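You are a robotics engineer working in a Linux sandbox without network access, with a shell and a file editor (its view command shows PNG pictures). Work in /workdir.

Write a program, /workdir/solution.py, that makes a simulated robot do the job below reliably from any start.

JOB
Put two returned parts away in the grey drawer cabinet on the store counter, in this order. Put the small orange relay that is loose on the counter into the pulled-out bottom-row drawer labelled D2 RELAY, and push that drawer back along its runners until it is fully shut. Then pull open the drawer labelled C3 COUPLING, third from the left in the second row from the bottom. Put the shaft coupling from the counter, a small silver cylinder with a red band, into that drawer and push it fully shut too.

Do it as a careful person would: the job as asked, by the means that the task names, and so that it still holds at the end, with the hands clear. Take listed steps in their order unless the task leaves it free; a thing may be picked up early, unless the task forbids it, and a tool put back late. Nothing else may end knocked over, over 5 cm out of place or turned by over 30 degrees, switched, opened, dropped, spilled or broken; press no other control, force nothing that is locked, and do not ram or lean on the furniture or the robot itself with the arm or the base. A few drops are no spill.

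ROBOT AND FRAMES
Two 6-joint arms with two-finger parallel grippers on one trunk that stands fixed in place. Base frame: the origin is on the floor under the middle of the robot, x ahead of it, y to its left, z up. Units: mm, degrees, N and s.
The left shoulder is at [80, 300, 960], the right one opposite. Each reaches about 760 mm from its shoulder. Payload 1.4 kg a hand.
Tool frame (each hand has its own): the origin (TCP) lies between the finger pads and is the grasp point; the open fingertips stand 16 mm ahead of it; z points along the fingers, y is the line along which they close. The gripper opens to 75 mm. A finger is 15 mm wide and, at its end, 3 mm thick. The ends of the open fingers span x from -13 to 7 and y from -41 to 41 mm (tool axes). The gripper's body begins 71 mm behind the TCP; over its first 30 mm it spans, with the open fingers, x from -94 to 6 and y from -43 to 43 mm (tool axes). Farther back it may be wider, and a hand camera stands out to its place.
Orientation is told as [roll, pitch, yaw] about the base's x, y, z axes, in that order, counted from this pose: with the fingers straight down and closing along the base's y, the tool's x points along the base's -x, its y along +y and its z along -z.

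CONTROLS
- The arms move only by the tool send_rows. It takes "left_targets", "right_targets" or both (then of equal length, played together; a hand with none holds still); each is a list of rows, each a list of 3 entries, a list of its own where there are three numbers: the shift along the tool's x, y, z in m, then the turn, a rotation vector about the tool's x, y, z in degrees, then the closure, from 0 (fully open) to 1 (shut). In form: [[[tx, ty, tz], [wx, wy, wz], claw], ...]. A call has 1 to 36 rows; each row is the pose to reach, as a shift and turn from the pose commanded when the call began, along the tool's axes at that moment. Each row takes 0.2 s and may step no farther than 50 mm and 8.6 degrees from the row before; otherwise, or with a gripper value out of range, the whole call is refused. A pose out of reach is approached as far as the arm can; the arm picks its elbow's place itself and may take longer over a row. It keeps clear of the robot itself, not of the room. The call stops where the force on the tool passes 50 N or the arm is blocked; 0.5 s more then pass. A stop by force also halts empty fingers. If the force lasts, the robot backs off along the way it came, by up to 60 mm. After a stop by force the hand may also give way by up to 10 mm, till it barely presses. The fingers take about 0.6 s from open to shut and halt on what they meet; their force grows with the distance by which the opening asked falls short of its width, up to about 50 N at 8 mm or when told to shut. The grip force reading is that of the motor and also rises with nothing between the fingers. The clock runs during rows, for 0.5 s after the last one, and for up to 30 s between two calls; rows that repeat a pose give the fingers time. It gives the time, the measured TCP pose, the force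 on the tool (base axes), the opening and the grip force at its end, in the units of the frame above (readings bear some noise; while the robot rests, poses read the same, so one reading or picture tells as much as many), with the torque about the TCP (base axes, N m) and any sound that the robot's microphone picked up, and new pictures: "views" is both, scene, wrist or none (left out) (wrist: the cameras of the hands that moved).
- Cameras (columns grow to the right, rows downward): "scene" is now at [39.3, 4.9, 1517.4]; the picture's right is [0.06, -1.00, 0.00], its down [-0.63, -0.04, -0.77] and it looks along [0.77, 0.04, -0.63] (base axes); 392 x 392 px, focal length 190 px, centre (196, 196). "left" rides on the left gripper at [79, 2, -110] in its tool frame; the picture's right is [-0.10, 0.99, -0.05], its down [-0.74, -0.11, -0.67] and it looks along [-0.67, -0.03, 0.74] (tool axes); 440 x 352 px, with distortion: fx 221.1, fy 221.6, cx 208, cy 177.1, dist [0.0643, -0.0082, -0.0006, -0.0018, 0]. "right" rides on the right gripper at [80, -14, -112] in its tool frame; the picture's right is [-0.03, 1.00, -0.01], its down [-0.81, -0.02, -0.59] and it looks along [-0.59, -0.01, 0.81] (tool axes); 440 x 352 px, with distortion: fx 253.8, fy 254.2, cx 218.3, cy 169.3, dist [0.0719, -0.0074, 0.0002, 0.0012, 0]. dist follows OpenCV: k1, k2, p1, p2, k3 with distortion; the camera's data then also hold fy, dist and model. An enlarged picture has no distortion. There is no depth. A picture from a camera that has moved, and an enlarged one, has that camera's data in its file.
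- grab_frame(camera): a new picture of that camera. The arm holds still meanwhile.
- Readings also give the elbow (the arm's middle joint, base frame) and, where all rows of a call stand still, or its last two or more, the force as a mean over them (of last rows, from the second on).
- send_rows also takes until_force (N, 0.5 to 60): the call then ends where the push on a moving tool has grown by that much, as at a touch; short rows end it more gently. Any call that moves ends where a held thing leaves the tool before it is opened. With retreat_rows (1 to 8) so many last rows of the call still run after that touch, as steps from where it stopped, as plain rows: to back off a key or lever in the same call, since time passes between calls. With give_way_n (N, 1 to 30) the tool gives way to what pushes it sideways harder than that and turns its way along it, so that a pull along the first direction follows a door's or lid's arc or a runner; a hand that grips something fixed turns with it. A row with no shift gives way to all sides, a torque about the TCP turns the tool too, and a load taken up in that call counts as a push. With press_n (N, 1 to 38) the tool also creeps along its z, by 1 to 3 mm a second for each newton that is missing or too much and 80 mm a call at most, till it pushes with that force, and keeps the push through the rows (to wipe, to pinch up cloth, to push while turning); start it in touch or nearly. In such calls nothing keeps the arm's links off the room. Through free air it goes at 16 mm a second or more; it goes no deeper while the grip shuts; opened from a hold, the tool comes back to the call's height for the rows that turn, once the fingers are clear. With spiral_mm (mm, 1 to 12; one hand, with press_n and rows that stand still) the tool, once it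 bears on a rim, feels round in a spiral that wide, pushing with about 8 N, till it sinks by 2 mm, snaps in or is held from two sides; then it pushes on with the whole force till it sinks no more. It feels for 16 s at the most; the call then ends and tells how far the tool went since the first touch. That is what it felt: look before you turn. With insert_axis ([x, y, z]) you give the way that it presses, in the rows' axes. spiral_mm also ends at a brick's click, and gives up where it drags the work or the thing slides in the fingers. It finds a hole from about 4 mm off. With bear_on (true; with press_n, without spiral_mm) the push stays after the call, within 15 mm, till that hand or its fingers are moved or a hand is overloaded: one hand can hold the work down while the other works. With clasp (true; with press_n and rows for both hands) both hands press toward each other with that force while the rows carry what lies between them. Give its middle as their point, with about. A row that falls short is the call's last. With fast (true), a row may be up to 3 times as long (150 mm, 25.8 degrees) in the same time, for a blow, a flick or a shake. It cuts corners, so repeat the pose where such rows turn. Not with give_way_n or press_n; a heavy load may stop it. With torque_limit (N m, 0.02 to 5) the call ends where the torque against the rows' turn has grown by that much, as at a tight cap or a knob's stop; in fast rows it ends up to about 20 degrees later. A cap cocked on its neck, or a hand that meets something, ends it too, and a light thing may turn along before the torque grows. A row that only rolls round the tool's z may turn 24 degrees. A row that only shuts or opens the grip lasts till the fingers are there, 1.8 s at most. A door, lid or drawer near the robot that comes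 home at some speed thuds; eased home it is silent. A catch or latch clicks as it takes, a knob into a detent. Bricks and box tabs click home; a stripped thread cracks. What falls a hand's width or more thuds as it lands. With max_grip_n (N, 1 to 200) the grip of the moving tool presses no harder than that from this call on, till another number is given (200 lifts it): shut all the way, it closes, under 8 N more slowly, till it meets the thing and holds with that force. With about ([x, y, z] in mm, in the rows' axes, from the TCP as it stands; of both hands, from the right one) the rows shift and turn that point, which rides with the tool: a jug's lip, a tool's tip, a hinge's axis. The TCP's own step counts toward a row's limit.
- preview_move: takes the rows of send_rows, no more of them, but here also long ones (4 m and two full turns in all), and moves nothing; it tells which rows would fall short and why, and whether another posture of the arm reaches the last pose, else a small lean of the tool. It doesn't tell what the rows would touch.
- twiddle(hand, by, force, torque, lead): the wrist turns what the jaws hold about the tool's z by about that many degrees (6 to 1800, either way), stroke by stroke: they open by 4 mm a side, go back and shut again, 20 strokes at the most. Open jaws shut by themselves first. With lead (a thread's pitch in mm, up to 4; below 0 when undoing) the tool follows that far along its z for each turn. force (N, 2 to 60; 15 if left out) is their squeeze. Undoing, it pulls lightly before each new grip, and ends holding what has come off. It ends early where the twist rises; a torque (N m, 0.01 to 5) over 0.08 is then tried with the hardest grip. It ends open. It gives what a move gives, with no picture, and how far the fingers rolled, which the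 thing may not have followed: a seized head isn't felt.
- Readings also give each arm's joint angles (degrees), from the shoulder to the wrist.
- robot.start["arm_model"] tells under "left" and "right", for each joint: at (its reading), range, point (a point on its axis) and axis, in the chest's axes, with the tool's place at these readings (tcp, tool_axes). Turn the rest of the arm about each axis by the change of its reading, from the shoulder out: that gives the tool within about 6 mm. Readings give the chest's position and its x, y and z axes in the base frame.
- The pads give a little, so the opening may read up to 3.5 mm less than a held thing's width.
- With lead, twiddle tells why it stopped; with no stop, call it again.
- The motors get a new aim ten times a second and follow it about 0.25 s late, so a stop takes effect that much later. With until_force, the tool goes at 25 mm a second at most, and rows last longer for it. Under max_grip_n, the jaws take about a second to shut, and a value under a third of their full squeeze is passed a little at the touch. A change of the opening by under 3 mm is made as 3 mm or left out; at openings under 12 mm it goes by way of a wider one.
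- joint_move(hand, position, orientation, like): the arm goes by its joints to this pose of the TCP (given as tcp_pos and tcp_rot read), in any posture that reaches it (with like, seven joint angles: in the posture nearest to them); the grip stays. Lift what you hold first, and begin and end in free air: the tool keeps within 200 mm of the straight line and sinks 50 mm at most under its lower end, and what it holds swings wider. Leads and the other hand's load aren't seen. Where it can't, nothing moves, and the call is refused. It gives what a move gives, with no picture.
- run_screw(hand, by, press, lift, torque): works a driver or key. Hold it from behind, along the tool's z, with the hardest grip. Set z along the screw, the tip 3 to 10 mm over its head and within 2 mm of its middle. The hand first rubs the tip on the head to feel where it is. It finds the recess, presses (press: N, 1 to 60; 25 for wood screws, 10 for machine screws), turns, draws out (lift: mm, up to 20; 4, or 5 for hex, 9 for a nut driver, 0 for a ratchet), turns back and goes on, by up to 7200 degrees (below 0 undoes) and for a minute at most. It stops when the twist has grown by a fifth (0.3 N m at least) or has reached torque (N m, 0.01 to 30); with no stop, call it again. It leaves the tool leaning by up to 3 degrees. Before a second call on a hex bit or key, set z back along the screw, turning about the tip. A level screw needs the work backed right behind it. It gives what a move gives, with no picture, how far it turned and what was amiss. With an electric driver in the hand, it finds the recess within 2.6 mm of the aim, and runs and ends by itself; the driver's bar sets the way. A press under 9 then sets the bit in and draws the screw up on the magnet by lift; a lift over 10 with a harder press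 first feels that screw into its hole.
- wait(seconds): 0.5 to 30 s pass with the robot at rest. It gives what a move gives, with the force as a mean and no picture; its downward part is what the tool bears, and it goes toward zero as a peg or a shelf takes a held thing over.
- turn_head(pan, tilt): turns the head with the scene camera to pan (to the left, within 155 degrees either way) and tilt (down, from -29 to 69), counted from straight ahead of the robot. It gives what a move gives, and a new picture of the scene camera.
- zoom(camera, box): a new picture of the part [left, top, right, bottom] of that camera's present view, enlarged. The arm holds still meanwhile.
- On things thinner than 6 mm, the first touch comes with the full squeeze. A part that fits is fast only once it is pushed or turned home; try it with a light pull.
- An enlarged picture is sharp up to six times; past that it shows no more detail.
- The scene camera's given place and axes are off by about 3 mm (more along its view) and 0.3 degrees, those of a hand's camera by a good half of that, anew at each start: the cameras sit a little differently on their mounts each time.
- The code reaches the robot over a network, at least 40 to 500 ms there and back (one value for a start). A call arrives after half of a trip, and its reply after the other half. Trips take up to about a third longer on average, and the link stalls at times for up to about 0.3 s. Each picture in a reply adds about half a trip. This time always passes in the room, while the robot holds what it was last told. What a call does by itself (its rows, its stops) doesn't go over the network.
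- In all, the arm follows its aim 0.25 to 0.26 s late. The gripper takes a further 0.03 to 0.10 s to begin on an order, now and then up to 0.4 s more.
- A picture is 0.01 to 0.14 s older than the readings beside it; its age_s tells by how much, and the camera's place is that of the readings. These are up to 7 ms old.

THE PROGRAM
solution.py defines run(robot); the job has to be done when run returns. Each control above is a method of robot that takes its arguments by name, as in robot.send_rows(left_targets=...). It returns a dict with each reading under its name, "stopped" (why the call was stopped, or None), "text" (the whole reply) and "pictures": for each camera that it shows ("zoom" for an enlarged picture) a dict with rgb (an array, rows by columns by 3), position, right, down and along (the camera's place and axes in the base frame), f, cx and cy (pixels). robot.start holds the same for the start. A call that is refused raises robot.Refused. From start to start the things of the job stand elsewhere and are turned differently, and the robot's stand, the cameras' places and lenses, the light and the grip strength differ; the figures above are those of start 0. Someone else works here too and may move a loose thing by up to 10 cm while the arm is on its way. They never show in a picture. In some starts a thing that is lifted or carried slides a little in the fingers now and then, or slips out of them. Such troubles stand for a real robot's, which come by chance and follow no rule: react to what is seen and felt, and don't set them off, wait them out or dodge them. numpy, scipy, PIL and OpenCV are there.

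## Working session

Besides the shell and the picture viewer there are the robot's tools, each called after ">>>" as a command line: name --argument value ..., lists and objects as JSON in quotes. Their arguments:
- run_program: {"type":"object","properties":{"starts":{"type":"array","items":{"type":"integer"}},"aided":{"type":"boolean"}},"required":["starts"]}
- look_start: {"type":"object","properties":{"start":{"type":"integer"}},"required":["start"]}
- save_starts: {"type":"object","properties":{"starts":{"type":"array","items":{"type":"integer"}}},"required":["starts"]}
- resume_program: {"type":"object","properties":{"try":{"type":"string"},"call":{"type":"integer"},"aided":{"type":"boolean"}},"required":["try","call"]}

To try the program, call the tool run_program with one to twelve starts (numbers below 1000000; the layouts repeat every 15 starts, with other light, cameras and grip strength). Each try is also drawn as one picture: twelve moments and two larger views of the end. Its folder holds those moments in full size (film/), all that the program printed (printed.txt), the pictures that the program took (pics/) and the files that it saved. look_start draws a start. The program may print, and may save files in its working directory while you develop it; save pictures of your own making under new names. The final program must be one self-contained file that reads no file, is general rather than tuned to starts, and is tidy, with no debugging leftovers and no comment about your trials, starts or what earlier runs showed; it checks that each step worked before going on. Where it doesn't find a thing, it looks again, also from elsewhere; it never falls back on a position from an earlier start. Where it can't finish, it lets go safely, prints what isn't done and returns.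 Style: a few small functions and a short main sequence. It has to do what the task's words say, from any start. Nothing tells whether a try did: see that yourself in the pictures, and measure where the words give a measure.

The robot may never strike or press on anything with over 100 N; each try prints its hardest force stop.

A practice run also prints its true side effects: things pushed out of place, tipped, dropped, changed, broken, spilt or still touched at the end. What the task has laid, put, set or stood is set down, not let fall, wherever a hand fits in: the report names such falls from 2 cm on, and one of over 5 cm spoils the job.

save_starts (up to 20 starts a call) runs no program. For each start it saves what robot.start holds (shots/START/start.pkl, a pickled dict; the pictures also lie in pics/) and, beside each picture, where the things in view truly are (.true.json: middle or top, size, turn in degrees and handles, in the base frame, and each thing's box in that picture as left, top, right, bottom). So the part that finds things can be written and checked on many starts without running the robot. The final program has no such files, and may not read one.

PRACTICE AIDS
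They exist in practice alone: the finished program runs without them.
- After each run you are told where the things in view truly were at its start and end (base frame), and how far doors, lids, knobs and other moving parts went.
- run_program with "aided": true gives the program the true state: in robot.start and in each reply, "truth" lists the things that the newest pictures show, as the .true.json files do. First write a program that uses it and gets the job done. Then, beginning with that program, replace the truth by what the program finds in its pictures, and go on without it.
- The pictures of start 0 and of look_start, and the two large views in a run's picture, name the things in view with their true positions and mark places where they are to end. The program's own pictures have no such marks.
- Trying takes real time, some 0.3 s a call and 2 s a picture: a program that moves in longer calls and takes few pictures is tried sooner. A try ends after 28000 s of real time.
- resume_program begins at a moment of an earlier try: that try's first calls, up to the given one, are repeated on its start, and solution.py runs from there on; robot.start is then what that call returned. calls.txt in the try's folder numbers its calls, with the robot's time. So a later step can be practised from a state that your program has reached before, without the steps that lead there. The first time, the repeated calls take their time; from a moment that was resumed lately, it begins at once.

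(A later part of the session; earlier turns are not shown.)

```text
right 14 t 45.1 err [ 1.4 -1.2 -1.6] [ 0.2 -0.5  0.1] fk [ 0.1  0.1 -0.2] F [ 6.1  0.7 -1.5] q [  9.   28.1  95.2 -28.3 117.    2.4] None []
right 4 t 47.0 err [-4.5  1.9  7.1] [ 0.1 -0.8  0.5] fk [-0.2  0.6 -0.3] F [-5.5  0.9 -2.8] q [ 2.  38.5 63.4  7.4 90.2  0.6] None []
right 14 t 51.0 err [  1.6  -1.3 -11.9] [ 1.7  0.2 -0.5] fk [0.2 0.  0.4] F [ 5.8  0.9 -2.4] q [ -4.   32.5 113.3 -49.1  83.6  88.8] None []
right 3 t 52.7 err [-4.8 -1.6 14.6] [-1.6 -0.1 -0. ] fk [ 0.  -0.4  0.2] F [-8.2  0.   2.4] q [ -3.6  45.9  91.2 -48.7  84.8  90.2] None []

start 4: the program ran to its end; ended at 41 s after 28 calls; force stops 0; side effects: none; picture: runs/006_start4/film.png
truly, at the start (base frame, mm): timer relay middle [419.0, -115.0, 895.0], turned 81.0 degrees; electrics cabinet drawer d-two middle [714.0, -30.0, 922.0], slid to 143.7 (shut 0.0, open 144.0); electrics cabinet drawer c-three middle [865.0, -189.0, 1038.0], slid to 0.0 (shut 0.0, open 144.0); shaft coupling middle [438.0, -174.0, 896.0], turned 12.0 degrees; issue card middle [461.0, 270.0, 876.0], turned -84.0 degrees; pre-inked stamp middle [402.0, 475.0, 912.0], turned -88.0 degrees
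truly, at the end (base frame, mm): timer relay middle [419.0, -115.0, 895.0], turned 81.0 degrees; electrics cabinet drawer d-two middle [714.0, -30.0, 922.0], slid to 143.7 (shut 0.0, open 144.0); electrics cabinet drawer c-three middle [865.0, -189.0, 1038.0], slid to 0.0 (shut 0.0, open 144.0); shaft coupling middle [438.0, -174.0, 896.0], turned 12.0 degrees; electrics cabinet drawer b-three middle [865.0, -189.0, 1154.0], slid to 0.0 (shut 0.0, open 144.0); electrics cabinet drawer a-three middle [865.0, -189.0, 1270.0], slid to 0.0 (shut 0.0, open 144.0); electrics cabinet drawer b-two middle [858.0, -24.0, 1154.0], slid to 0.0 (shut 0.0, open 144.0); electrics cabinet drawer b-four middle [872.0, -354.0, 1154.0], slid to 0.0 (shut 0.0, open 144.0); electrics cabinet drawer c-two middle [858.0, -24.0, 1038.0], slid to 0.0 (shut 0.0, open 144.0); electrics cabinet drawer c-four middle [872.0, -354.0, 1038.0], slid to 0.0 (shut 0.0, open 144.0); issue card middle [461.0, 270.0, 876.0], turned -84.0 degrees; electrics cabinet drawer d-three middle [865.0, -189.0, 922.0], slid to 0.0 (shut 0.0, open 144.0); pre-inked stamp middle [402.0, 475.0, 912.0], turned -88.0 degrees; electrics cabinet drawer a-two middle [858.0, -24.0, 1270.0], slid to 0.0 (shut 0.0, open 144.0); electrics cabinet drawer a-four middle [872.0, -354.0, 1270.0], slid to 0.0 (shut 0.0, open 144.0); electrics cabinet drawer d-four middle [872.0, -354.0, 922.0], slid to 0.0 (shut 0.0, open 144.0)
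truly, parts that move: electrics cabinet drawer d-two slides from 0 (shut) to 144 (open) mm: 143.7 at the start, 143.7 to 143.7 on the way, 143.7 at the end; electrics cabinet drawer c-three slides from 0 (shut) to 144 (open) mm: 0 at the start, 0 to 0 on the way, 0 at the end; electrics cabinet drawer c-two slides from 0 (shut) to 144 (open) mm: 0 at the start, 0 to 0 on the way, 0 at the end; electrics cabinet drawer b-two slides from 0 (shut) to 144 (open) mm: 0 at the start, 0 to 0 on the way, 0 at the end; electrics cabinet drawer b-three slides from 0 (shut) to 144 (open) mm: 0 at the start, 0 to 0 on the way, 0 at the end; electrics cabinet drawer a-two slides from 0 (shut) to 144 (open) mm: 0 at the start, 0 to 0 on the way, 0 at the end; electrics cabinet drawer c-one slides from 0 (shut) to 144 (open) mm: 0 at the start, 0 to 0 on the way, 0 at the end; electrics cabinet drawer b-one slides from 0 (shut) to 144 (open) mm: 0 at the start, 0 to 0 on the way, 0 at the end
5.020e+01  1.343e+02  2.080e+01  9.100e+01  1.000e-01] None []
right 3 t 5.0 err [-0.   0.4 -2.9] [-0.   0.4 -0.1] fk [-0.2  0.2  0.2] F [-2.8  0.2 -4. ] q [ 1.000e-01 -1.160e+01  1.103e+02  6.680e+01  9.000e+01  0.000e+00] None []
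right 9 t 7.5 err [-2.1 -0.2  4. ] [-0.  -0.3  0.2] fk [ 0.1 -0.1 -0.2] F [0.7 0.  3.2] q [-1.000e-01 -5.030e+01  1.343e+02  2.080e+01  8.980e+01  2.000e-01] None []
right 7 t 13.0 err [ 1.  -1.9 -0.9] [ 0.5 -0.4  0.1] fk [ 0.3 -0.1 -0. ] F [-4.8 -3.4 -4.6] q [ 29.   -7.7 110.7  31.6  90.4   0. ] None []
right 4 t 14.5 err [-0.8  1.7 -0.2] [ 0.1  0.1 -0.2] fk [-0.   0.3 -0. ] F [-6.3 -1.9 -3.6] q [ 27.    6.7  89.1  56.2  79.2 -19.7] None []
right 5 t 16.3 err [ 1.5  1.8 -1.2] [-0.8  1.  -0.3] fk [-0.1 -0.2  0.4] F [3.6 1.8 1.6] q [ 19.5  -7.8 110.   33.8  89.   -0.5] None []
right 4 t 17.9 err [-1.  -1.3  1. ] [ 1.  -0.9  0.3] fk [-0.1 -0.   0.5] F [-5.1  0.3 -4. ] q [ 17.1   3.6  92.5  54.6  79.5 -19.3] None []
right 7 t 20.1 err [ 0.5 -3.   2. ] [-0.6  0.3 -0.1] fk [ 0.  -0.4  0.2] F [6.1 3.  3.9] q [27.3 38.  38.9 53.4 89.  -0.4] None []
skip
right 5 t 21.9 err [-2.4  3.   6. ] [-0.1 -0.1 -0.1] fk [ 0.2 -0.3  0.1] F [-4.4 -1.1  1.1] q [23.5 46.7 47.9 10.3 90.2  0. ] None []
right 5 t 23.6 err [  6.6  -0.6 -14.1] [0.7 0.9 0.1] fk [ 0.1 -0.4 -0.4] F [8.1 3.1 1.9] q [ 2.760e+01  1.580e+01  1.038e+02 -2.360e+01  9.040e+01  1.000e-01] None []
right 13 t 27.0 err [-1.2  3.8 -1.2] [-0.2 -0.5  0.5] fk [-0.1 -0.1  0.8] F [3.5 1.4 0.6] q [ 20.3   7.1 122.5 -34.5  97.1 -88.9] None []
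right 5 t 28.8 err [-4.  -2.6 12.8] [ 1.6  0.3 -0.1] fk [ 0.   0.1 -0.1] F [-9.9 -1.5 -0.8] q [ 14.4  33.1  87.6 -27.3  95.4 -89.8] None []
right 2 t 30.0 err [ 1.  -0.9 -4.2] [-0.3  0.2 -0.3] fk [ 0.1 -0.  -0.2] F [-9.5 -3.1 -2.1] q [ 14.4  33.2  82.5 -20.3  95.3 -89.8] None []
right 2 t 31.1 err [ 0.5 -0.6  7.8] [ 0.2  0.1 -0.2] fk [ 0.3 -0.4  0.2] F [0.2 0.1 3. ] q [ 14.4  34.2  85.6 -25.   95.3 -89.8] None []
right 14 t 34.7 err [  5.   -0.8 -12.4] [-0.2  0.9 -0.4] fk [ 0.1 -0.3 -0.1] F [3.8 0.1 0. ] q [ 17.4  17.5  87.2  -8.1 116.9   2.6] None []
right 4 t 36.3 err [-5.2  1.8  8.5] [-0.1 -0.8  0.7] fk [ 0.  -0.2  0.4] F [-8.4 -0.4 -5.9] q [ 9.8 34.7 44.9 29.6 90.1  0.7] None []
right 14 t 39.9 err [ 3.8 -0.5 -8.8] [ 1.2  0.2 -0.6] fk [-0.1  0.4  0.5] F [5.5 1.6 0.7] q [  3.8  13.9 112.6 -30.3  83.   88.6] None []
right 3 t 41.3 err [-5.9 -0.8  4.9] [-0.2  0.1  0. ] fk [-0.1 -0.4 -0.1] F [-7.5 -1.  -1. ] q [  3.9  28.7  95.2 -34.1  84.3  90. ] None []

start 5: the program ran to its end; ended at 40 s after 30 calls; force stops 0; side effects: none; picture: runs/006_start5/film.png
truly, at the start (base frame, mm): timer relay middle [390.0, -342.0, 923.0], turned 10.0 degrees; electrics cabinet drawer d-two middle [630.0, -474.0, 947.0], slid to 163.6 (shut 0.0, open 164.0); electrics cabinet drawer c-three middle [636.0, -708.0, 1057.0], slid to 0.0 (shut 0.0, open 164.0); shaft coupling middle [321.0, -372.0, 923.0], turned -27.0 degrees
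truly, at the end (base frame, mm): timer relay middle [390.0, -342.0, 923.0], turned 10.0 degrees; electrics cabinet drawer d-two middle [630.0, -474.0, 947.0], slid to 163.6 (shut 0.0, open 164.0); electrics cabinet drawer c-three middle [636.0, -708.0, 1057.0], slid to 0.0 (shut 0.0, open 164.0); shaft coupling middle [321.0, -372.0, 923.0], turned -27.0 degrees; electrics cabinet drawer b-three middle [636.0, -708.0, 1168.0], slid to 0.0 (shut 0.0, open 164.0); electrics cabinet drawer a-three middle [636.0, -708.0, 1278.0], slid to 0.0 (shut 0.0, open 164.0); electrics cabinet drawer b-four middle [522.0, -829.0, 1168.0], slid to 0.0 (shut 0.0, open 164.0); electrics cabinet drawer d-three middle [636.0, -708.0, 947.0], slid to 0.0 (shut 0.0, open 164.0); electrics cabinet drawer b-two middle [749.0, -586.0, 1168.0], slid to 0.0 (shut 0.0, open 164.0); electrics cabinet drawer c-four middle [522.0, -829.0, 1057.0], slid to 0.0 (shut 0.0, open 164.0); electrics cabinet drawer c-two middle [749.0, -586.0, 1057.0], slid to 0.0 (shut 0.0, open 164.0); electrics cabinet drawer a-four middle [522.0, -829.0, 1278.0], slid to 0.0 (shut 0.0, open 164.0); electrics cabinet drawer a-two middle [749.0, -586.0, 1278.0], slid to 0.0 (shut 0.0, open 164.0); electrics cabinet drawer d-four middle [522.0, -829.0, 947.0], slid to 0.0 (shut 0.0, open 164.0); electrics cabinet drawer b-one middle [863.0, -464.0, 1168.0], slid to 0.0 (shut 0.0, open 164.0); electrics cabinet drawer c-one middle [863.0, -464.0, 1057.0], slid to 0.0 (shut 0.0, open 164.0)
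truly, parts that move: electrics cabinet drawer d-two slides from 0 (shut) to 164 (open) mm: 163.6 at the start, 163.6 to 163.6 on the way, 163.6 at the end; electrics cabinet drawer c-three slides from 0 (shut) to 164 (open) mm: 0 at the start, 0 to 0 on the way, 0 at the end; electrics cabinet drawer b-four slides from 0 (shut) to 164 (open) mm: 0 at the start, 0 to 0 on the way, 0 at the end; electrics cabinet drawer b-three slides from 0 (shut) to 164 (open) mm: 0 at the start, 0 to 0 on the way, 0 at the end; electrics cabinet drawer c-two slides from 0 (shut) to 164 (open) mm: 0 at the start, 0 to 0 on the way, 0 at the end; electrics cabinet drawer b-two slides from 0 (shut) to 164 (open) mm: 0 at the start, 0 to 0 on the way, 0 at the end; electrics cabinet drawer a-two slides from 0 (shut) to 164 (open) mm: 0 at the start, 0 to 0 on the way, 0 at the end; electrics cabinet drawer c-one slides from 0 (shut) to 164 (open) mm: 0 at the start, 0 to 0 on the way, 0 at the end
ight 12 t 7.8 err [-1.3  0.4 -0.4] [-0.4 -0.1 -0.1] fk [ 0.  -0.  -0.2] F [-2.  -0.4  1.1] q [-44.4 -50.4 135.3  20.   88.8  -0.3] None []
right 4 t 9.2 err [ 0.5  0.9 -1.2] [0.4 0.1 0.4] fk [ 0.   0.1 -0.4] F [ 0.7 -1.   1.6] q [-19.1 -50.  135.3  19.8  91.3   0.6] None []
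right 5 t 12.6 err [-1.3 -2.5  0.2] [ 0.1 -0.5  0.2] fk [ 0.1  0.1 -0. ] F [-1.8 -2.9 -2. ] q [ -4.6 -22.3 114.9  41.9  89.7  -0.2] None []
right 4 t 14.0 err [0.6 1.  0.8] [-0.   0.1 -0. ] fk [-0.3 -0.1  0.2] F [-4.1  1.7 -4.3] q [ -7.1  -6.8  96.   62.9  78.7 -20.3] None []
right 5 t 15.8 err [ 1.3 -0.6  2.8] [-0.4  0.2 -0.6] fk [ 0.   0.3 -0.1] F [-1.2 -0.3 -1.4] q [-12.5 -34.9 120.   50.1  89.3  -0.8] None []
right 4 t 17.2 err [-0.   1.6 -3. ] [ 0.5 -0.2  0.5] fk [-0.2 -0.2 -0.3] F [-1.   1.2 -2.5] q [-16.  -21.  107.6  65.2  78.7 -20.4] None []
right 7 t 19.4 err [-0.8 -2.1  0.3] [-0.2  0.3 -0.2] fk [-0.1 -0.  -0.6] F [1.  0.6 2.1] q [-8.   7.6 78.3 44.5 89.4 -0.5] None []
right 4 t 20.9 err [-1.6  3.2 -2. ] [-0.5  0.5 -0.2] fk [-0.1  0.  -0.7] F [ 0.6  1.2 -0.1] q [-15.1  20.5  73.3  21.8  89.6  -0.1] None []
right 2 t 21.9 err [ 6.8 -1.3 -4.8] [0.1 0.4 0. ] fk [-0.   0.2 -0.6] F [ 6.3 -0.6  2.1] q [-15.1  16.9  91.7  -3.1  90.3   0. ] None []
right 5 t 23.5 err [-0.5 -1.6  3. ] [ 0.4 -0.6  0.2] fk [-0.2  0.3  0.1] F [ 4.5 -1.7  2.5] q [ -7.6 -12.1 125.6 -19.1  90.4   0.2] None []
right 13 t 26.8 err [-0.2  3.4  3.5] [ 0.2 -0.7  0.2] fk [-0.1 -0.  -0.6] F [ 1.8 -0.6  3.7] q [-14.3 -26.6 144.7 -23.2 101.2 -88.7] None []
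right 5 t 28.4 err [-6.8 -0.3 -3.3] [-0.1  0.3  0.1] fk [ 0.1  0.3 -0.2] F [-4.7  3.3 -0.9] q [-26.1   7.8 120.1 -32.7  96.8 -89.3] None []
right 2 t 29.4 err [ 4.1 -2.9 -4.4] [-0.4  0.2 -0.1] fk [-0.2 -0.1 -0.9] F [-0.6 -1.  -0.8] q [-25.8   7.8 113.  -25.3  97.1 -89.4] None []
right 2 t 30.4 err [-1.7 -0.6 11.5] [0.9 0.2 0.1] fk [-0.2 -0.4 -0.2] F [ 1.8 -2.1  1.7] q [-25.9   7.8 117.5 -31.1  97.  -89.4] None []
right 14 t 33.9 err [ 3.8 -1.2 -9.9] [-0.4  0.6 -1. ] fk [-0.2  0.1  0.2] F [-0.6 -0.7 -4.6] q [-20.4  -8.4 110.4  -5.5 119.9   2.2] None []
right 4 t 35.3 err [-4.3  3.9  8. ] [ 0.5 -1.   0.9] fk [ 0.4  0.3 -0.6] F [-3.6  3.3 -6.5] q [-31.7   4.2  82.5  22.3  90.8   1. ] None []
right 14 t 38.7 err [ 0.8 -3.1 -2.9] [ 0.9  0.3 -0.4] fk [ 0.2  0.1 -0.2] F [ 4.5 -3.   1.6] q [-40.2 -13.8 134.7 -24.9  79.9  88.6] None []
right 3 t 39.9 err [-2.2  2.1  2.4] [-0.3  0.3 -0.2] fk [ 0.  -0.2  0.1] F [-2.1  1.4  1. ] q [-39.7   3.9 123.7 -37.9  82.3  89.9] None []

start 6: the program ran to its end; ended at 42 s after 30 calls; force stops 0; side effects: none; picture: runs/006_start6/film.png
truly, at the start (base frame, mm): timer relay middle [177.0, -584.0, 947.0], turned -24.0 degrees; electrics cabinet drawer d-two middle [215.0, -784.0, 976.0], slid to 167.1 (shut 0.0, open 167.0); electrics cabinet drawer c-three middle [80.0, -964.0, 1101.0], slid to 0.0 (shut 0.0, open 167.0); shaft coupling middle [21.0, -671.0, 945.0], turned -70.0 degrees; issue card middle [484.0, -545.0, 927.0], turned -171.0 degrees; pre-inked stamp middle [704.0, -576.0, 964.0], turned -175.0 degrees
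truly, at the end (base frame, mm): electrics cabinet drawer d-two middle [215.0, -784.0, 976.0], slid to 167.1 (shut 0.0, open 167.0); electrics cabinet drawer c-three middle [80.0, -964.0, 1101.0], slid to 0.0 (shut 0.0, open 167.0); shaft coupling middle [21.0, -671.0, 945.0], turned -70.0 degrees; plug-in relay middle [184.0, -788.0, 968.0], turned -90.0 degrees; electrics cabinet drawer b-three middle [80.0, -964.0, 1226.0], slid to 0.0 (shut 0.0, open 167.0); electrics cabinet drawer c-two middle [230.0, -951.0, 1101.0], slid to 0.0 (shut 0.0, open 167.0); electrics cabinet drawer c-four middle [-71.0, -978.0, 1101.0], slid to 0.0 (shut 0.0, open 167.0); electrics cabinet drawer d-three middle [80.0, -964.0, 976.0], slid to 0.0 (shut 0.0, open 167.0); electrics cabinet drawer b-two middle [230.0, -951.0, 1226.0], slid to 0.0 (shut 0.0, open 167.0); electrics cabinet drawer b-four middle [-71.0, -978.0, 1226.0], slid to 0.0 (shut 0.0, open 167.0); electrics cabinet drawer a-three middle [80.0, -964.0, 1350.0], slid to 0.0 (shut 0.0, open 167.0); electrics cabinet drawer d-four middle [-71.0, -978.0, 976.0], slid to 0.0 (shut 0.0, open 167.0); electrics cabinet drawer a-two middle [230.0, -951.0, 1350.0], slid to 0.0 (shut 0.0, open 167.0); electrics cabinet drawer a-four middle [-71.0, -978.0, 1350.0], slid to 0.0 (shut 0.0, open 167.0); electrics cabinet drawer c-one middle [380.0, -937.0, 1101.0], slid to 0.0 (shut 0.0, open 167.0); electrics cabinet drawer b-one middle [380.0, -937.0, 1226.0], slid to 0.0 (shut 0.0, open 167.0)
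truly, parts that move: electrics cabinet drawer d-two slides from 0 (shut) to 167 (open) mm: 167.1 at the start, 167.1 to 167.1 on the way, 167.1 at the end; electrics cabinet drawer c-three slides from 0 (shut) to 167 (open) mm: 0 at the start, 0 to 0 on the way, 0 at the end; electrics cabinet drawer c-two slides from 0 (shut) to 167 (open) mm: 0 at the start, 0 to 0 on the way, 0 at the end; electrics cabinet drawer d-three slides from 0 (shut) to 167 (open) mm: 0 at the start, 0 to 0 on the way, 0 at the end; electrics cabinet drawer b-two slides from 0 (shut) to 167 (open) mm: 0 at the start, 0 to 0 on the way, 0 at the end; electrics cabinet drawer c-one slides from 0 (shut) to 167 (open) mm: 0 at the start, 0 to 0 on the way, 0 at the end; electrics cabinet drawer d-one slides from 0 (shut) to 167 (open) mm: 0 at the start, 0 to 0 on the way, 0 at the end; electrics cabinet drawer c-four slides from 0 (shut) to 167 (open) mm: 0 at the start, 0 to 0 on the way, 0 at the end
  -0.2] F [ 1.1 -3.2  5.1] q [  0.5 -49.9 133.7  20.8  90.7   0.4] None []
right 2 t 8.3 err [-0.8 -0.5  1.5] [-0.1 -0.2  0.2] fk [ 0.1  0.3 -0.2] F [0.  2.  2.4] q [-1.030e+01 -5.020e+01  1.349e+02  2.010e+01  8.930e+01  1.000e-01] None []
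right 10 t 13.5 err [ 1.7  0.2 -4.2] [-0.2 -0.4 -0.3] fk [-0.2  0.3 -0.3] F [ 1.1  1.1 -3.5] q [-65.4 -27.4 113.3  48.7  90.1   0. ] None []
right 4 t 14.9 err [0.5 1.3 0.8] [0.5 0.1 0.6] fk [ 0.2  0.3 -0.4] F [-0.1  2.7 -3.2] q [-69.  -12.   94.9  69.1  79.1 -19.8] None []
right 8 t 17.2 err [ 1.3 -1.4  0.6] [-0.7  0.4 -0.7] fk [ 0.1 -0.1  0. ] F [ 1.3 -0.6  1.3] q [-97.  -12.6 102.4  45.5  89.2  -0.8] None []
right 4 t 18.7 err [-0.3  0.2 -0.8] [ 0.5 -0.6  0.7] fk [-0.   0.  -0.5] F [ 2.2  4.1 -5. ] q [-99.9   1.2  83.7  66.4  79.1 -19.3] None []
right 6 t 20.5 err [-2.   0.  -1.4] [-0.7  0.9 -0.3] fk [-0.1 -0.2  0.3] F [ 0.  -2.6  3.4] q [-66.8 -10.9  84.9  56.8  88.8  -0.8] None []
right 4 t 22.0 err [1.4 3.2 8. ] [-0.4 -1.2 -0.3] fk [0.2 0.1 0. ] F [ 0.9 -0.9  3.9] q [-70.8   0.6  85.5  27.7  90.   -0.2] None []
right 2 t 23.3 err [  0.7  -4.4 -10.1] [0.2 1.4 0.1] fk [ 0.1 -0.3 -0. ] F [ 2.6 -6.8  4. ] q [-7.120e+01 -3.800e+00  1.049e+02  5.300e+00  9.010e+01  1.000e-01] None []
right 5 t 24.9 err [0.4 0.8 1.8] [ 0.9 -0.3  0.1] fk [-0.  -0.2 -0.2] F [ 0.3 -3.4  4.5] q [-65.  -37.4 129.6   2.5  91.9   0.2] None []
right 14 t 28.4 err [ 0.5 -0.8  3. ] [ 0.2 -0.5  0.4] fk [0.5 0.  0.1] F [ 0.  -0.2  0.2] q [-76.7 -42.3 140.7  -3.5 104.4 -88.3] None []
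right 5 t 30.1 err [-2.9  6.1 -5. ] [-0.3  0.3 -0.1] fk [ 0.6 -0.3 -0.4] F [ 0.6  6.4 -2.3] q [-81.8  -5.1 122.8 -22.3  98.  -89.4] None []
right 2 t 31.2 err [ 1.3 -2.7  3.8] [ 0.9 -0.4  0.2] fk [ 0.2 -0.1 -0.6] F [ 0.7  4.  -2.5] q [-81.7  -4.7 114.6 -15.7  97.4 -89.3] None []
right 2 t 32.2 err [-1.2 -1.3  6.1] [-0.   0.1  0. ] fk [-0.4  0.1 -0.2] F [0.7 1.1 2.3] q [-81.9  -4.1 119.6 -20.5  97.8 -89.3] None []
right 14 t 35.7 err [  0.3  -3.9 -11.7] [ 0.3  0.6 -1. ] fk [ 0.1 -0.1 -0.3] F [ 0.6 -0.8 -4.8] q [-78.  -16.7 106.9   6.5 122.5   2.6] None []
right 4 t 37.2 err [2.  3.9 7.2] [-0.1 -0.9  0.8] fk [ 0.1  0.  -0.4] F [ 1.7  0.7 -0.5] q [-89.7  -1.3  77.1  33.3  90.    0.9] None []
right 14 t 40.6 err [-0.8 -3.  -0.5] [ 0.8  0.2 -0.7] fk [ 0.6  0.2 -0.2] F [-0.2 -4.4  3.3] q [-102.3  -27.   132.1   -9.2   78.2   88.1] None []
right 3 t 41.9 err [-1.3  4.8 -1.8] [ 0.1 -0.1  0. ] fk [-0.   0.3  0.4] F [-0.6  3.6 -0.7] q [-98.5  -9.7 126.4 -26.7  81.4  90. ] None []

start 7: the program ran to its end; ended at 41 s after 26 calls; force stops 0; side effects: none; picture: runs/006_start7/film.png
truly, at the start (base frame, mm): timer relay middle [367.0, 61.0, 889.0], turned -82.0 degrees; electrics cabinet drawer d-two middle [680.0, 112.0, 917.0], slid to 138.8 (shut 0.0, open 147.0); electrics cabinet drawer c-three middle [816.0, -40.0, 1036.0], slid to 0.0 (shut 0.0, open 147.0); shaft coupling middle [399.0, -48.0, 888.0], turned -19.0 degrees; issue card middle [445.0, 401.0, 870.0], turned -87.0 degrees
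truly, at the end (base frame, mm): timer relay middle [367.0, 61.0, 889.0], turned -82.0 degrees; electrics cabinet drawer d-two middle [680.0, 112.0, 917.0], slid to 138.8 (shut 0.0, open 147.0); electrics cabinet drawer c-three middle [816.0, -40.0, 1036.0], slid to 0.0 (shut 0.0, open 147.0); shaft coupling middle [399.0, -48.0, 888.0], turned -19.0 degrees; electrics cabinet drawer b-three middle [816.0, -40.0, 1155.0], slid to 0.0 (shut 0.0, open 147.0); electrics cabinet drawer b-four middle [814.0, -190.0, 1155.0], slid to 0.0 (shut 0.0, open 147.0); electrics cabinet drawer b-two middle [818.0, 109.0, 1155.0], slid to 0.0 (shut 0.0, open 147.0); electrics cabinet drawer c-four middle [814.0, -190.0, 1036.0], slid to 0.0 (shut 0.0, open 147.0); electrics cabinet drawer c-two middle [818.0, 109.0, 1036.0], slid to 0.0 (shut 0.0, open 147.0); electrics cabinet drawer a-three middle [816.0, -40.0, 1274.0], slid to 0.0 (shut 0.0, open 147.0); electrics cabinet drawer d-three middle [816.0, -40.0, 917.0], slid to 0.0 (shut 0.0, open 147.0); issue card middle [445.0, 401.0, 870.0], turned -87.0 degrees; electrics cabinet drawer a-four middle [814.0, -190.0, 1274.0], slid to 0.0 (shut 0.0, open 147.0); electrics cabinet drawer a-two middle [818.0, 109.0, 1274.0], slid to 0.0 (shut 0.0, open 147.0); electrics cabinet drawer d-four middle [814.0, -190.0, 917.0], slid to 0.0 (shut 0.0, open 147.0); electrics cabinet drawer b-one middle [821.0, 259.0, 1155.0], slid to 0.0 (shut 0.0, open 147.0)
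truly, parts that move: electrics cabinet drawer d-two slides from 0 (shut) to 147 (open) mm: 138.8 at the start, 138.8 to 138.8 on the way, 138.8 at the end; electrics cabinet drawer c-three slides from 0 (shut) to 147 (open) mm: 0 at the start, 0 to 0 on the way, 0 at the end; electrics cabinet drawer c-two slides from 0 (shut) to 147 (open) mm: 0 at the start, 0 to 0 on the way, 0 at the end; electrics cabinet drawer b-two slides from 0 (shut) to 147 (open) mm: 0 at the start, 0 to 0 on the way, 0 at the end; electrics cabinet drawer b-three slides from 0 (shut) to 147 (open) mm: 0 at the start, 0 to 0 on the way, 0 at the end; electrics cabinet drawer c-one slides from 0 (shut) to 147 (open) mm: 0 at the start, 0 to 0 on the way, 0 at the end; electrics cabinet drawer b-one slides from 0 (shut) to 147 (open) mm: 0 at the start, 0 to 0 on the way, 0 at the end; electrics cabinet drawer a-two slides from 0 (shut) to 147 (open) mm: 0 at the start, 0 to 0 on the way, 0 at the end
left 3 t 1.2 err [-1.3  0.6 -3.1] [-0.1  0.5  0.1] fk [ 0.3  0.  -0.2] F [-1.5 -1.4 -2.8] q [-1.000e-01 -1.190e+01  1.106e+02  6.680e+01  9.000e+01 -2.000e-01] None []
left 9 t 3.8 err [-1.1  0.4  4.2] [-0.1 -0.2 -0.2] fk [ 0.3  0.2 -0.1] F [1.7 0.  4.2] q [ -0.3 -50.  134.2  20.6  89.9   0.2] None []
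right 3 t 5.1 err [-0.2 -0.1 -5.1] [-0.2  0.5  0. ] fk [ 0.  -0.3 -0.4] F [-0.3 -2.4 -2.5] q [ 13.  -11.7 110.9  66.7  93.1  12.6] None []
right 9 t 7.7 err [-1.7 -0.4  6.5] [ 0.1 -0.3  0.1] fk [ 0.4  0.  -0.7] F [-0.5  1.3  3.4] q [ 1.310e+01 -5.000e+01  1.338e+02  2.100e+01  9.020e+01  1.000e-01] None []
right 12 t 15.0 err [ 1.7 -0.8  0. ] [ 0.4 -0.3 -0. ] fk [0.6 0.1 0.3] F [-3.5 -6.5 -3.5] q [52.4  9.5 94.2 30.9 90.3 -0.1] None []
right 4 t 16.8 err [-2.3  1.1 -0.5] [ 0.1  0.  -0.1] fk [ 0.4 -0.1 -0.1] F [-6.6 -7.8 -5.7] q [ 50.8  24.7  67.4  59.6  79.5 -19.1] None []
right 6 t 18.8 err [ 2.   1.2 -2.6] [-0.6  0.9 -0.8] fk [ 0.2  0.1 -0.6] F [1.5 3.3 1.9] q [ 39.   -1.4 106.   31.3  89.2  -1. ] None []
right 4 t 20.5 err [-1.2 -0.9  1.6] [ 0.6 -0.9  0.8] fk [0.3 0.  0.1] F [-5.5 -2.5 -4.5] q [ 36.8  10.1  86.4  54.3  79.3 -18.7] None []
skip
skip
skip
right 9 t 23.2 err [ 1.6 -0.8  6.2] [-0.3 -0.  -0.4] fk [ 0.3  0.2 -0.2] F [ 0.8 -0.2  2.1] q [ 41.6  26.1  86.1 -17.2  89.4  -0.5] None []
right 13 t 26.7 err [  0.1   5.7 -12.2] [-1.4 -0.3  0.5] fk [ 0.5 -0.2  0.5] F [ 2.2  1.8 -1.7] q [ 37.3  11.3 119.4 -34.3  97.  -88.7] None []
right 4 t 28.4 err [-4.7 -5.3 11.4] [1.6 0.4 0.4] fk [ 0.2  0.6 -0.4] F [-8.  -3.5 -0.4] q [ 29.2  32.1  89.9 -28.6  95.5 -89.3] None []
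right 2 t 29.6 err [ 1.1 -1.2 -3.4] [-0.3  0.2 -0.1] fk [ 0.1  0.6 -0.8] F [-9.1 -4.  -3. ] q [ 29.2  32.3  84.2 -21.1  95.2 -89.6] None []
right 2 t 30.9 err [0.8 1.1 6.1] [ 0.  -0.  -0.1] fk [ 0.5 -0.3 -0.5] F [-4.4 -1.5  1.9] q [ 29.3  33.7  87.1 -25.8  95.2 -89.6] None []
right 14 t 34.6 err [  4.6   0.7 -13.9] [-0.2  0.5 -1. ] fk [ 0.   0.2 -0.2] F [ 2.   1.  -1.3] q [ 34.7  18.3  87.2  -9.3 116.9   1.8] None []
right 4 t 36.2 err [-4.3  0.2  9.7] [ 0.1 -1.1  1. ] fk [ 0.3  0.  -0.8] F [-8.7 -3.8 -6.2] q [25.4 34.2 46.3 28.5 90.2  1. ] None []
right 13 t 39.7 err [ 3.7  0.3 -8.8] [ 1.6  0.4 -0.7] fk [ 0.4 -0.  -0.6] F [7.2 3.7 1.4] q [ 21.7  15.3 110.9 -29.5  83.   88.5] None []
right 3 t 41.1 err [-6.5 -1.6  5.9] [-0.2  0.5  0. ] fk [ 0.1  0.3 -0.5] F [-6.5 -1.   0.1] q [ 19.3  28.3  96.  -34.5  84.   90. ] None []

start 8: the program ran to its end; ended at 45 s after 29 calls; force stops 0; side effects: none; picture: runs/006_start8/film.png
truly, at the start (base frame, mm): timer relay middle [460.0, -109.0, 830.0], turned 122.0 degrees; electrics cabinet drawer d-two middle [608.0, -40.0, 856.0], slid to 141.4 (shut 0.0, open 141.0); electrics cabinet drawer c-three middle [739.0, -188.0, 967.0], slid to 0.0 (shut 0.0, open 141.0); shaft coupling middle [380.0, -183.0, 831.0], turned 4.0 degrees; issue card middle [425.0, 237.0, 812.0], turned -90.0 degrees; pre-inked stamp middle [412.0, 430.0, 846.0], turned -94.0 degrees; electrics cabinet drawer d-four middle [729.0, -325.0, 856.0], slid to 0.0 (shut 0.0, open 141.0); electrics cabinet drawer c-four middle [729.0, -325.0, 967.0], slid to 0.0 (shut 0.0, open 141.0); electrics cabinet drawer d-three middle [739.0, -188.0, 856.0], slid to 0.0 (shut 0.0, open 141.0); plug-in relay middle [612.0, -13.0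, 850.0], turned -8.0 degrees; fittings cabinet drawer d-four middle [772.0, 283.0, 854.0], slid to 0.0 (shut 0.0, open 144.0); fittings cabinet drawer c-four middle [772.0, 283.0, 959.0], slid to 0.0 (shut 0.0, open 144.0); electrics cabinet drawer b-four middle [729.0, -325.0, 1079.0], slid to 0.0 (shut 0.0, open 141.0); fittings cabinet drawer d-three middle [783.0, 426.0, 854.0], slid to 0.0 (shut 0.0, open 144.0); electrics cabinet drawer b-three middle [739.0, -188.0, 1079.0], slid to 0.0 (shut 0.0, open 141.0); fittings cabinet drawer c-three middle [783.0, 426.0, 959.0], slid to 0.0 (shut 0.0, open 144.0)
truly, at the end (base frame, mm): timer relay middle [460.0, -109.0, 830.0], turned 122.0 degrees; electrics cabinet drawer d-two middle [608.0, -40.0, 856.0], slid to 141.4 (shut 0.0, open 141.0); electrics cabinet drawer c-three middle [739.0, -188.0, 967.0], slid to 0.0 (shut 0.0, open 141.0); shaft coupling middle [380.0, -183.0, 831.0], turned 4.0 degrees; electrics cabinet drawer b-three middle [739.0, -188.0, 1079.0], slid to 0.0 (shut 0.0, open 141.0); electrics cabinet drawer b-two middle [749.0, -51.0, 1079.0], slid to 0.0 (shut 0.0, open 141.0); electrics cabinet drawer b-four middle [729.0, -325.0, 1079.0], slid to 0.0 (shut 0.0, open 141.0); electrics cabinet drawer a-three middle [739.0, -188.0, 1190.0], slid to 0.0 (shut 0.0, open 141.0); electrics cabinet drawer c-two middle [749.0, -51.0, 967.0], slid to 0.0 (shut 0.0, open 141.0); electrics cabinet drawer c-four middle [729.0, -325.0, 967.0], slid to 0.0 (shut 0.0, open 141.0); electrics cabinet drawer d-three middle [739.0, -188.0, 856.0], slid to 0.0 (shut 0.0, open 141.0); electrics cabinet drawer a-two middle [749.0, -51.0, 1190.0], slid to 0.0 (shut 0.0, open 141.0); electrics cabinet drawer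 a-four middle [729.0, -325.0, 1190.0], slid to 0.0 (shut 0.0, open 141.0); electrics cabinet drawer d-four middle [729.0, -325.0, 856.0], slid to 0.0 (shut 0.0, open 141.0); pre-inked stamp middle [412.0, 430.0, 846.0], turned -94.0 degrees; issue card middle [425.0, 237.0, 812.0], turned -90.0 degrees
truly, parts that move: electrics cabinet drawer d-two slides from 0 (shut) to 141 (open) mm: 141.4 at the start, 141.4 to 141.4 on the way, 141.4 at the end; electrics cabinet drawer c-three slides from 0 (shut) to 141 (open) mm: 0 at the start, 0 to 0 on the way, 0 at the end; electrics cabinet drawer d-four slides from 0 (shut) to 141 (open) mm: 0 at the start, 0 to 0 on the way, 0 at the end; electrics cabinet drawer c-four slides from 0 (shut) to 141 (open) mm: 0 at the start, 0 to 0 on the way, 0 at the end; electrics cabinet drawer d-three slides from 0 (shut) to 141 (open) mm: 0 at the start, 0 to 0 on the way, 0 at the end; fittings cabinet drawer d-four slides from 0 (shut) to 144 (open) mm: 0 at the start, 0 to 0 on the way, 0 at the end; fittings cabinet drawer c-four slides from 0 (shut) to 144 (open) mm: 0 at the start, 0 to 0 on the way, 0 at the end; electrics cabinet drawer b-four slides from 0 (shut) to 141 (open) mm: 0 at the start, 0 to 0 on the way, 0 at the end
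0.2] F [-2.4 -0.1 -3.9] q [-0.2  8.1 91.7 65.8 89.8 -0.3] None []
right 9 t 7.7 err [-2.2  0.2  6.8] [ 0.2 -0.9 -0.2] fk [-0.1 -0.3 -0.4] F [0.4 0.3 4. ] q [ 1.000e-01 -5.060e+01  1.343e+02  2.050e+01  9.050e+01 -1.000e-01] None []
right 10 t 14.5 err [-4.1 -3.2 -4.1] [ 0.2  0.7 -0. ] fk [-0.4 -0.1  0.4] F [-1.5 -2.2  0. ] q [ 2.750e+01  2.500e+00  1.157e+02  1.750e+01  9.010e+01 -1.000e-01] None []
right 4 t 16.2 err [1.9 4.2 2.4] [ 0.1 -0.8 -0.1] fk [-0.2 -0.1  0.2] F [-6.4 -1.6 -2.3] q [ 25.6  15.3  93.   42.8  79.1 -19.2] None []
right 5 t 18.0 err [3.4 1.9 1. ] [-0.6  0.4 -0.2] fk [-0.6 -0.5  0. ] F [4.1 3.3 2.5] q [ 22.  -19.6 133.3  21.8  89.2  -0.4] None []
right 4 t 19.7 err [-3.7 -2.5 -2. ] [ 0.9 -0.1  0.6] fk [-0.2 -0.3  0. ] F [-5.6 -0.6 -3.2] q [ 19.2  -8.5 119.1  41.1  79.5 -19.6] None []
right 6 t 21.7 err [-1.6 -2.9  0.1] [-0.8  0.7 -0.2] fk [-0.3 -0.  -0.2] F [-4.5 -4.3 -2.2] q [34.  10.9 95.  24.8 88.8 -0.5] None []
right 4 t 23.4 err [-2.2  3.4  1.6] [-0.  -0.2 -0. ] fk [-0.3 -0.2  0.3] F [-6.8 -3.5 -0.9] q [27.1 26.  85.7  3.1 90.5  0.2] None []
right 2 t 24.6 err [5.  2.2 2.5] [ 0.2 -0.3  0.4] fk [-0.4 -0.   0. ] F [2.6 1.9 1.1] q [ 26.6  25.8  99.3 -20.4  90.2   0.4] None []
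right 5 t 26.5 err [ 2.9 -1.8 -4.2] [0.1 0.3 0.1] fk [-0.7  0.  -0.7] F [4.3 3.1 1.1] q [ 3.410e+01  3.500e+00  1.346e+02 -4.270e+01  8.970e+01  1.000e-01] None []
right 13 t 30.1 err [-1.6  2.4  0.7] [ 0.2 -0.7  0. ] fk [-0.4 -0.5  0.3] F [ 2.5  2.7 -3.3] q [ 28.3  -6.4 156.2 -55.  100.  -89.1] None []
right 4 t 31.8 err [-4.3 -4.2  4.3] [ 0.5  0.7 -0. ] fk [-0.3  0.1  0.2] F [-6.8 -1.   1.3] q [ 20.4  19.4 128.6 -53.5  97.6 -89.5] None []
right 2 t 33.0 err [  2.4   0.6 -10.9] [-0.8  0.  -0.2] fk [-0.4  0.2  0.6] F [ 1.6  1.2 -3.7] q [ 20.4  17.5 125.1 -46.8  96.8 -89.5] None []
right 2 t 34.3 err [ 1.5  0.4 16.3] [ 1.5 -0.1  0.1] fk [-0.2  0.1  0.4] F [0.4 1.  1.9] q [ 20.4  19.1 126.5 -52.1  96.8 -89.5] None []
right 14 t 37.9 err [ 2.9 -1.7 -7.2] [-0.2  0.5 -0.7] fk [0.1 0.1 0.3] F [ 4.2 -0.1  0.2] q [ 26.4  -4.8 127.7 -26.7 119.5   2.4] None []
right 4 t 39.6 err [-4.3  1.1  0.9] [ 0.3 -0.2  0.9] fk [-0.2 -0.6  0.1] F [-6.4 -1.  -3.1] q [ 14.9   3.2 105.1   1.5  90.7   1. ] None []
right 14 t 43.2 err [ 3.8 -0.5 -2.9] [ 1.   0.3 -0.6] fk [-0.4 -0.  -0.3] F [ 5.1  1.3 -2.6] q [  7.9  -0.2 146.8 -50.5  80.2  88.3] None []
right 3 t 44.7 err [-5.4  1.4  2.1] [-0.3  0.6  0.1] fk [-0.5  0.2 -0.3] F [-2.3  0.   3.3] q [  7.   16.4 133.7 -60.3  82.1  90.1] None []

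start 9: the program ran to its end; ended at 38 s after 29 calls; force stops 0; side effects: none; picture: runs/006_start9/film.png
truly, at the start (base frame, mm): timer relay middle [290.0, -159.0, 820.0], turned 72.0 degrees; electrics cabinet drawer d-two middle [579.0, -75.0, 842.0], slid to 129.5 (shut 0.0, open 138.0); electrics cabinet drawer c-three middle [699.0, -225.0, 941.0], slid to 0.0 (shut 0.0, open 138.0); shaft coupling middle [349.0, -184.0, 819.0], turned -13.0 degrees; pre-inked stamp middle [365.0, 399.0, 836.0], turned -94.0 degrees; issue card middle [385.0, 208.0, 803.0], turned -90.0 degrees; electrics cabinet drawer d-four middle [689.0, -366.0, 842.0], slid to 0.0 (shut 0.0, open 138.0); electrics cabinet drawer c-four middle [689.0, -366.0, 941.0], slid to 0.0 (shut 0.0, open 138.0); electrics cabinet drawer d-three middle [699.0, -225.0, 842.0], slid to 0.0 (shut 0.0, open 138.0); fittings cabinet drawer d-four middle [728.0, 255.0, 844.0], slid to 0.0 (shut 0.0, open 142.0); electrics cabinet drawer b-four middle [689.0, -366.0, 1040.0], slid to 0.0 (shut 0.0, open 138.0); fittings cabinet drawer c-four middle [728.0, 255.0, 948.0], slid to 0.0 (shut 0.0, open 142.0); electrics cabinet drawer b-three middle [699.0, -225.0, 1040.0], slid to 0.0 (shut 0.0, open 138.0); fittings cabinet drawer d-three middle [738.0, 397.0, 844.0], slid to 0.0 (shut 0.0, open 142.0); fittings cabinet drawer c-three middle [738.0, 397.0, 948.0], slid to 0.0 (shut 0.0, open 142.0); fittings cabinet drawer b-four middle [728.0, 255.0, 1052.0], slid to 0.0 (shut 0.0, open 142.0)
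truly, at the end (base frame, mm): timer relay middle [290.0, -159.0, 820.0], turned 72.0 degrees; electrics cabinet drawer d-two middle [579.0, -75.0, 842.0], slid to 129.5 (shut 0.0, open 138.0); electrics cabinet drawer c-three middle [699.0, -225.0, 941.0], slid to 0.0 (shut 0.0, open 138.0); shaft coupling middle [349.0, -184.0, 819.0], turned -13.0 degrees; electrics cabinet drawer b-three middle [699.0, -225.0, 1040.0], slid to 0.0 (shut 0.0, open 138.0); electrics cabinet drawer a-three middle [699.0, -225.0, 1139.0], slid to 0.0 (shut 0.0, open 138.0); electrics cabinet drawer b-four middle [689.0, -366.0, 1040.0], slid to 0.0 (shut 0.0, open 138.0); electrics cabinet drawer b-two middle [709.0, -84.0, 1040.0], slid to 0.0 (shut 0.0, open 138.0); electrics cabinet drawer c-four middle [689.0, -366.0, 941.0], slid to 0.0 (shut 0.0, open 138.0); electrics cabinet drawer c-two middle [709.0, -84.0, 941.0], slid to 0.0 (shut 0.0, open 138.0); plug-in relay middle [583.0, -46.0, 838.0], turned -8.0 degrees; electrics cabinet drawer d-three middle [699.0, -225.0, 842.0], slid to 0.0 (shut 0.0, open 138.0); electrics cabinet drawer a-four middle [689.0, -366.0, 1139.0], slid to 0.0 (shut 0.0, open 138.0); electrics cabinet drawer a-two middle [709.0, -84.0, 1139.0], slid to 0.0 (shut 0.0, open 138.0); pre-inked stamp middle [365.0, 399.0, 836.0], turned -94.0 degrees; electrics cabinet drawer d-four middle [689.0, -366.0, 842.0], slid to 0.0 (shut 0.0, open 138.0)
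truly, parts that move: electrics cabinet drawer d-two slides from 0 (shut) to 138 (open) mm: 129.5 at the start, 129.5 to 129.5 on the way, 129.5 at the end; electrics cabinet drawer c-three slides from 0 (shut) to 138 (open) mm: 0 at the start, 0 to 0 on the way, 0 at the end; electrics cabinet drawer d-four slides from 0 (shut) to 138 (open) mm: 0 at the start, 0 to 0 on the way, 0 at the end; electrics cabinet drawer c-four slides from 0 (shut) to 138 (open) mm: 0 at the start, 0 to 0 on the way, 0 at the end; electrics cabinet drawer d-three slides from 0 (shut) to 138 (open) mm: 0 at the start, 0 to 0 on the way, 0 at the end; fittings cabinet drawer d-four slides from 0 (shut) to 142 (open) mm: 0 at the start, 0 to 0 on the way, 0 at the end; electrics cabinet drawer b-four slides from 0 (shut) to 138 (open) mm: 0 at the start, 0 to 0 on the way, 0 at the end; fittings cabinet drawer c-four slides from 0 (shut) to 142 (open) mm: 0 at the start, 0 to 0 on the way, 0 at the end
.   0.1 -4.7] [-0.1  0.7 -0.1] fk [ 0.  -0.2  0.3] F [-3.2 -1.  -4.9] q [-0.2  7.7 92.1 65.9 89.8 -0.2] None []
right 9 t 7.3 err [-1.5  0.6  4.1] [ 0.  -0.4 -0.1] fk [ 0.1 -0.   0.1] F [-0.5 -2.   3.2] q [ 1.000e-01 -5.030e+01  1.344e+02  2.050e+01  9.030e+01  0.000e+00] None []
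right 7 t 11.2 err [4.8 1.4 3.9] [ 0.2 -1.2 -0.2] fk [ 0.1 -0.2  0. ] F [ 1.7 -1.7  1.9] q [ 35.2 -38.4 145.1  27.2  89.9  -0.5] None []
right 4 t 12.6 err [-4.2 -2.5 -6.3] [-0.1  0.9  0.7] fk [-0.1 -0.  -0.1] F [-3.2 -0.4 -2.5] q [ 31.4 -22.8 132.3  43.7  78.4 -20.8] None []
right 6 t 14.4 err [-0.6  2.9  2.6] [-0.6  0.2 -0.6] fk [-0.1  0.  -0.2] F [ 0.1 -0.3 -1.3] q [ 25.  -27.5 140.   22.8  89.7  -0.3] None []
right 4 t 15.8 err [-0.4 -2.4 -2.1] [ 0.7 -0.2  0.5] fk [0.5 0.1 0.2] F [-5.1 -0.9 -2.5] q [ 20.6 -14.1 125.9  39.9  78.8 -20.4] None []
right 5 t 17.4 err [-2.  -1.3 -0.5] [-0.4  0.8 -0.2] fk [ 0.  -0.1  0.4] F [-3.4 -3.4 -0.2] q [ 32.5   2.5 110.8  17.5  89.5  -0.4] None []
right 4 t 18.8 err [-0.6  1.5  2.2] [-0.1 -0.3  0.2] fk [ 0.3 -0.5 -0.5] F [-4.7 -2.6 -0.6] q [ 24.6  18.9 102.3  -6.4  90.1   0.3] None []
right 2 t 19.8 err [4.1 2.  7.5] [ 0.1 -0.8  0.1] fk [ 0.2 -0.1  0.2] F [ 0.7 -0.2  2.3] q [ 24.5  20.  114.  -29.8  90.1   0.2] None []
right 4 t 21.3 err [ 1.7  0.  -7.7] [0.  0.8 0.3] fk [-0.   0.1 -0.4] F [ 3.7  1.7 -1.3] q [ 32.5  -0.4 147.1 -50.8  89.9   0.3] None []
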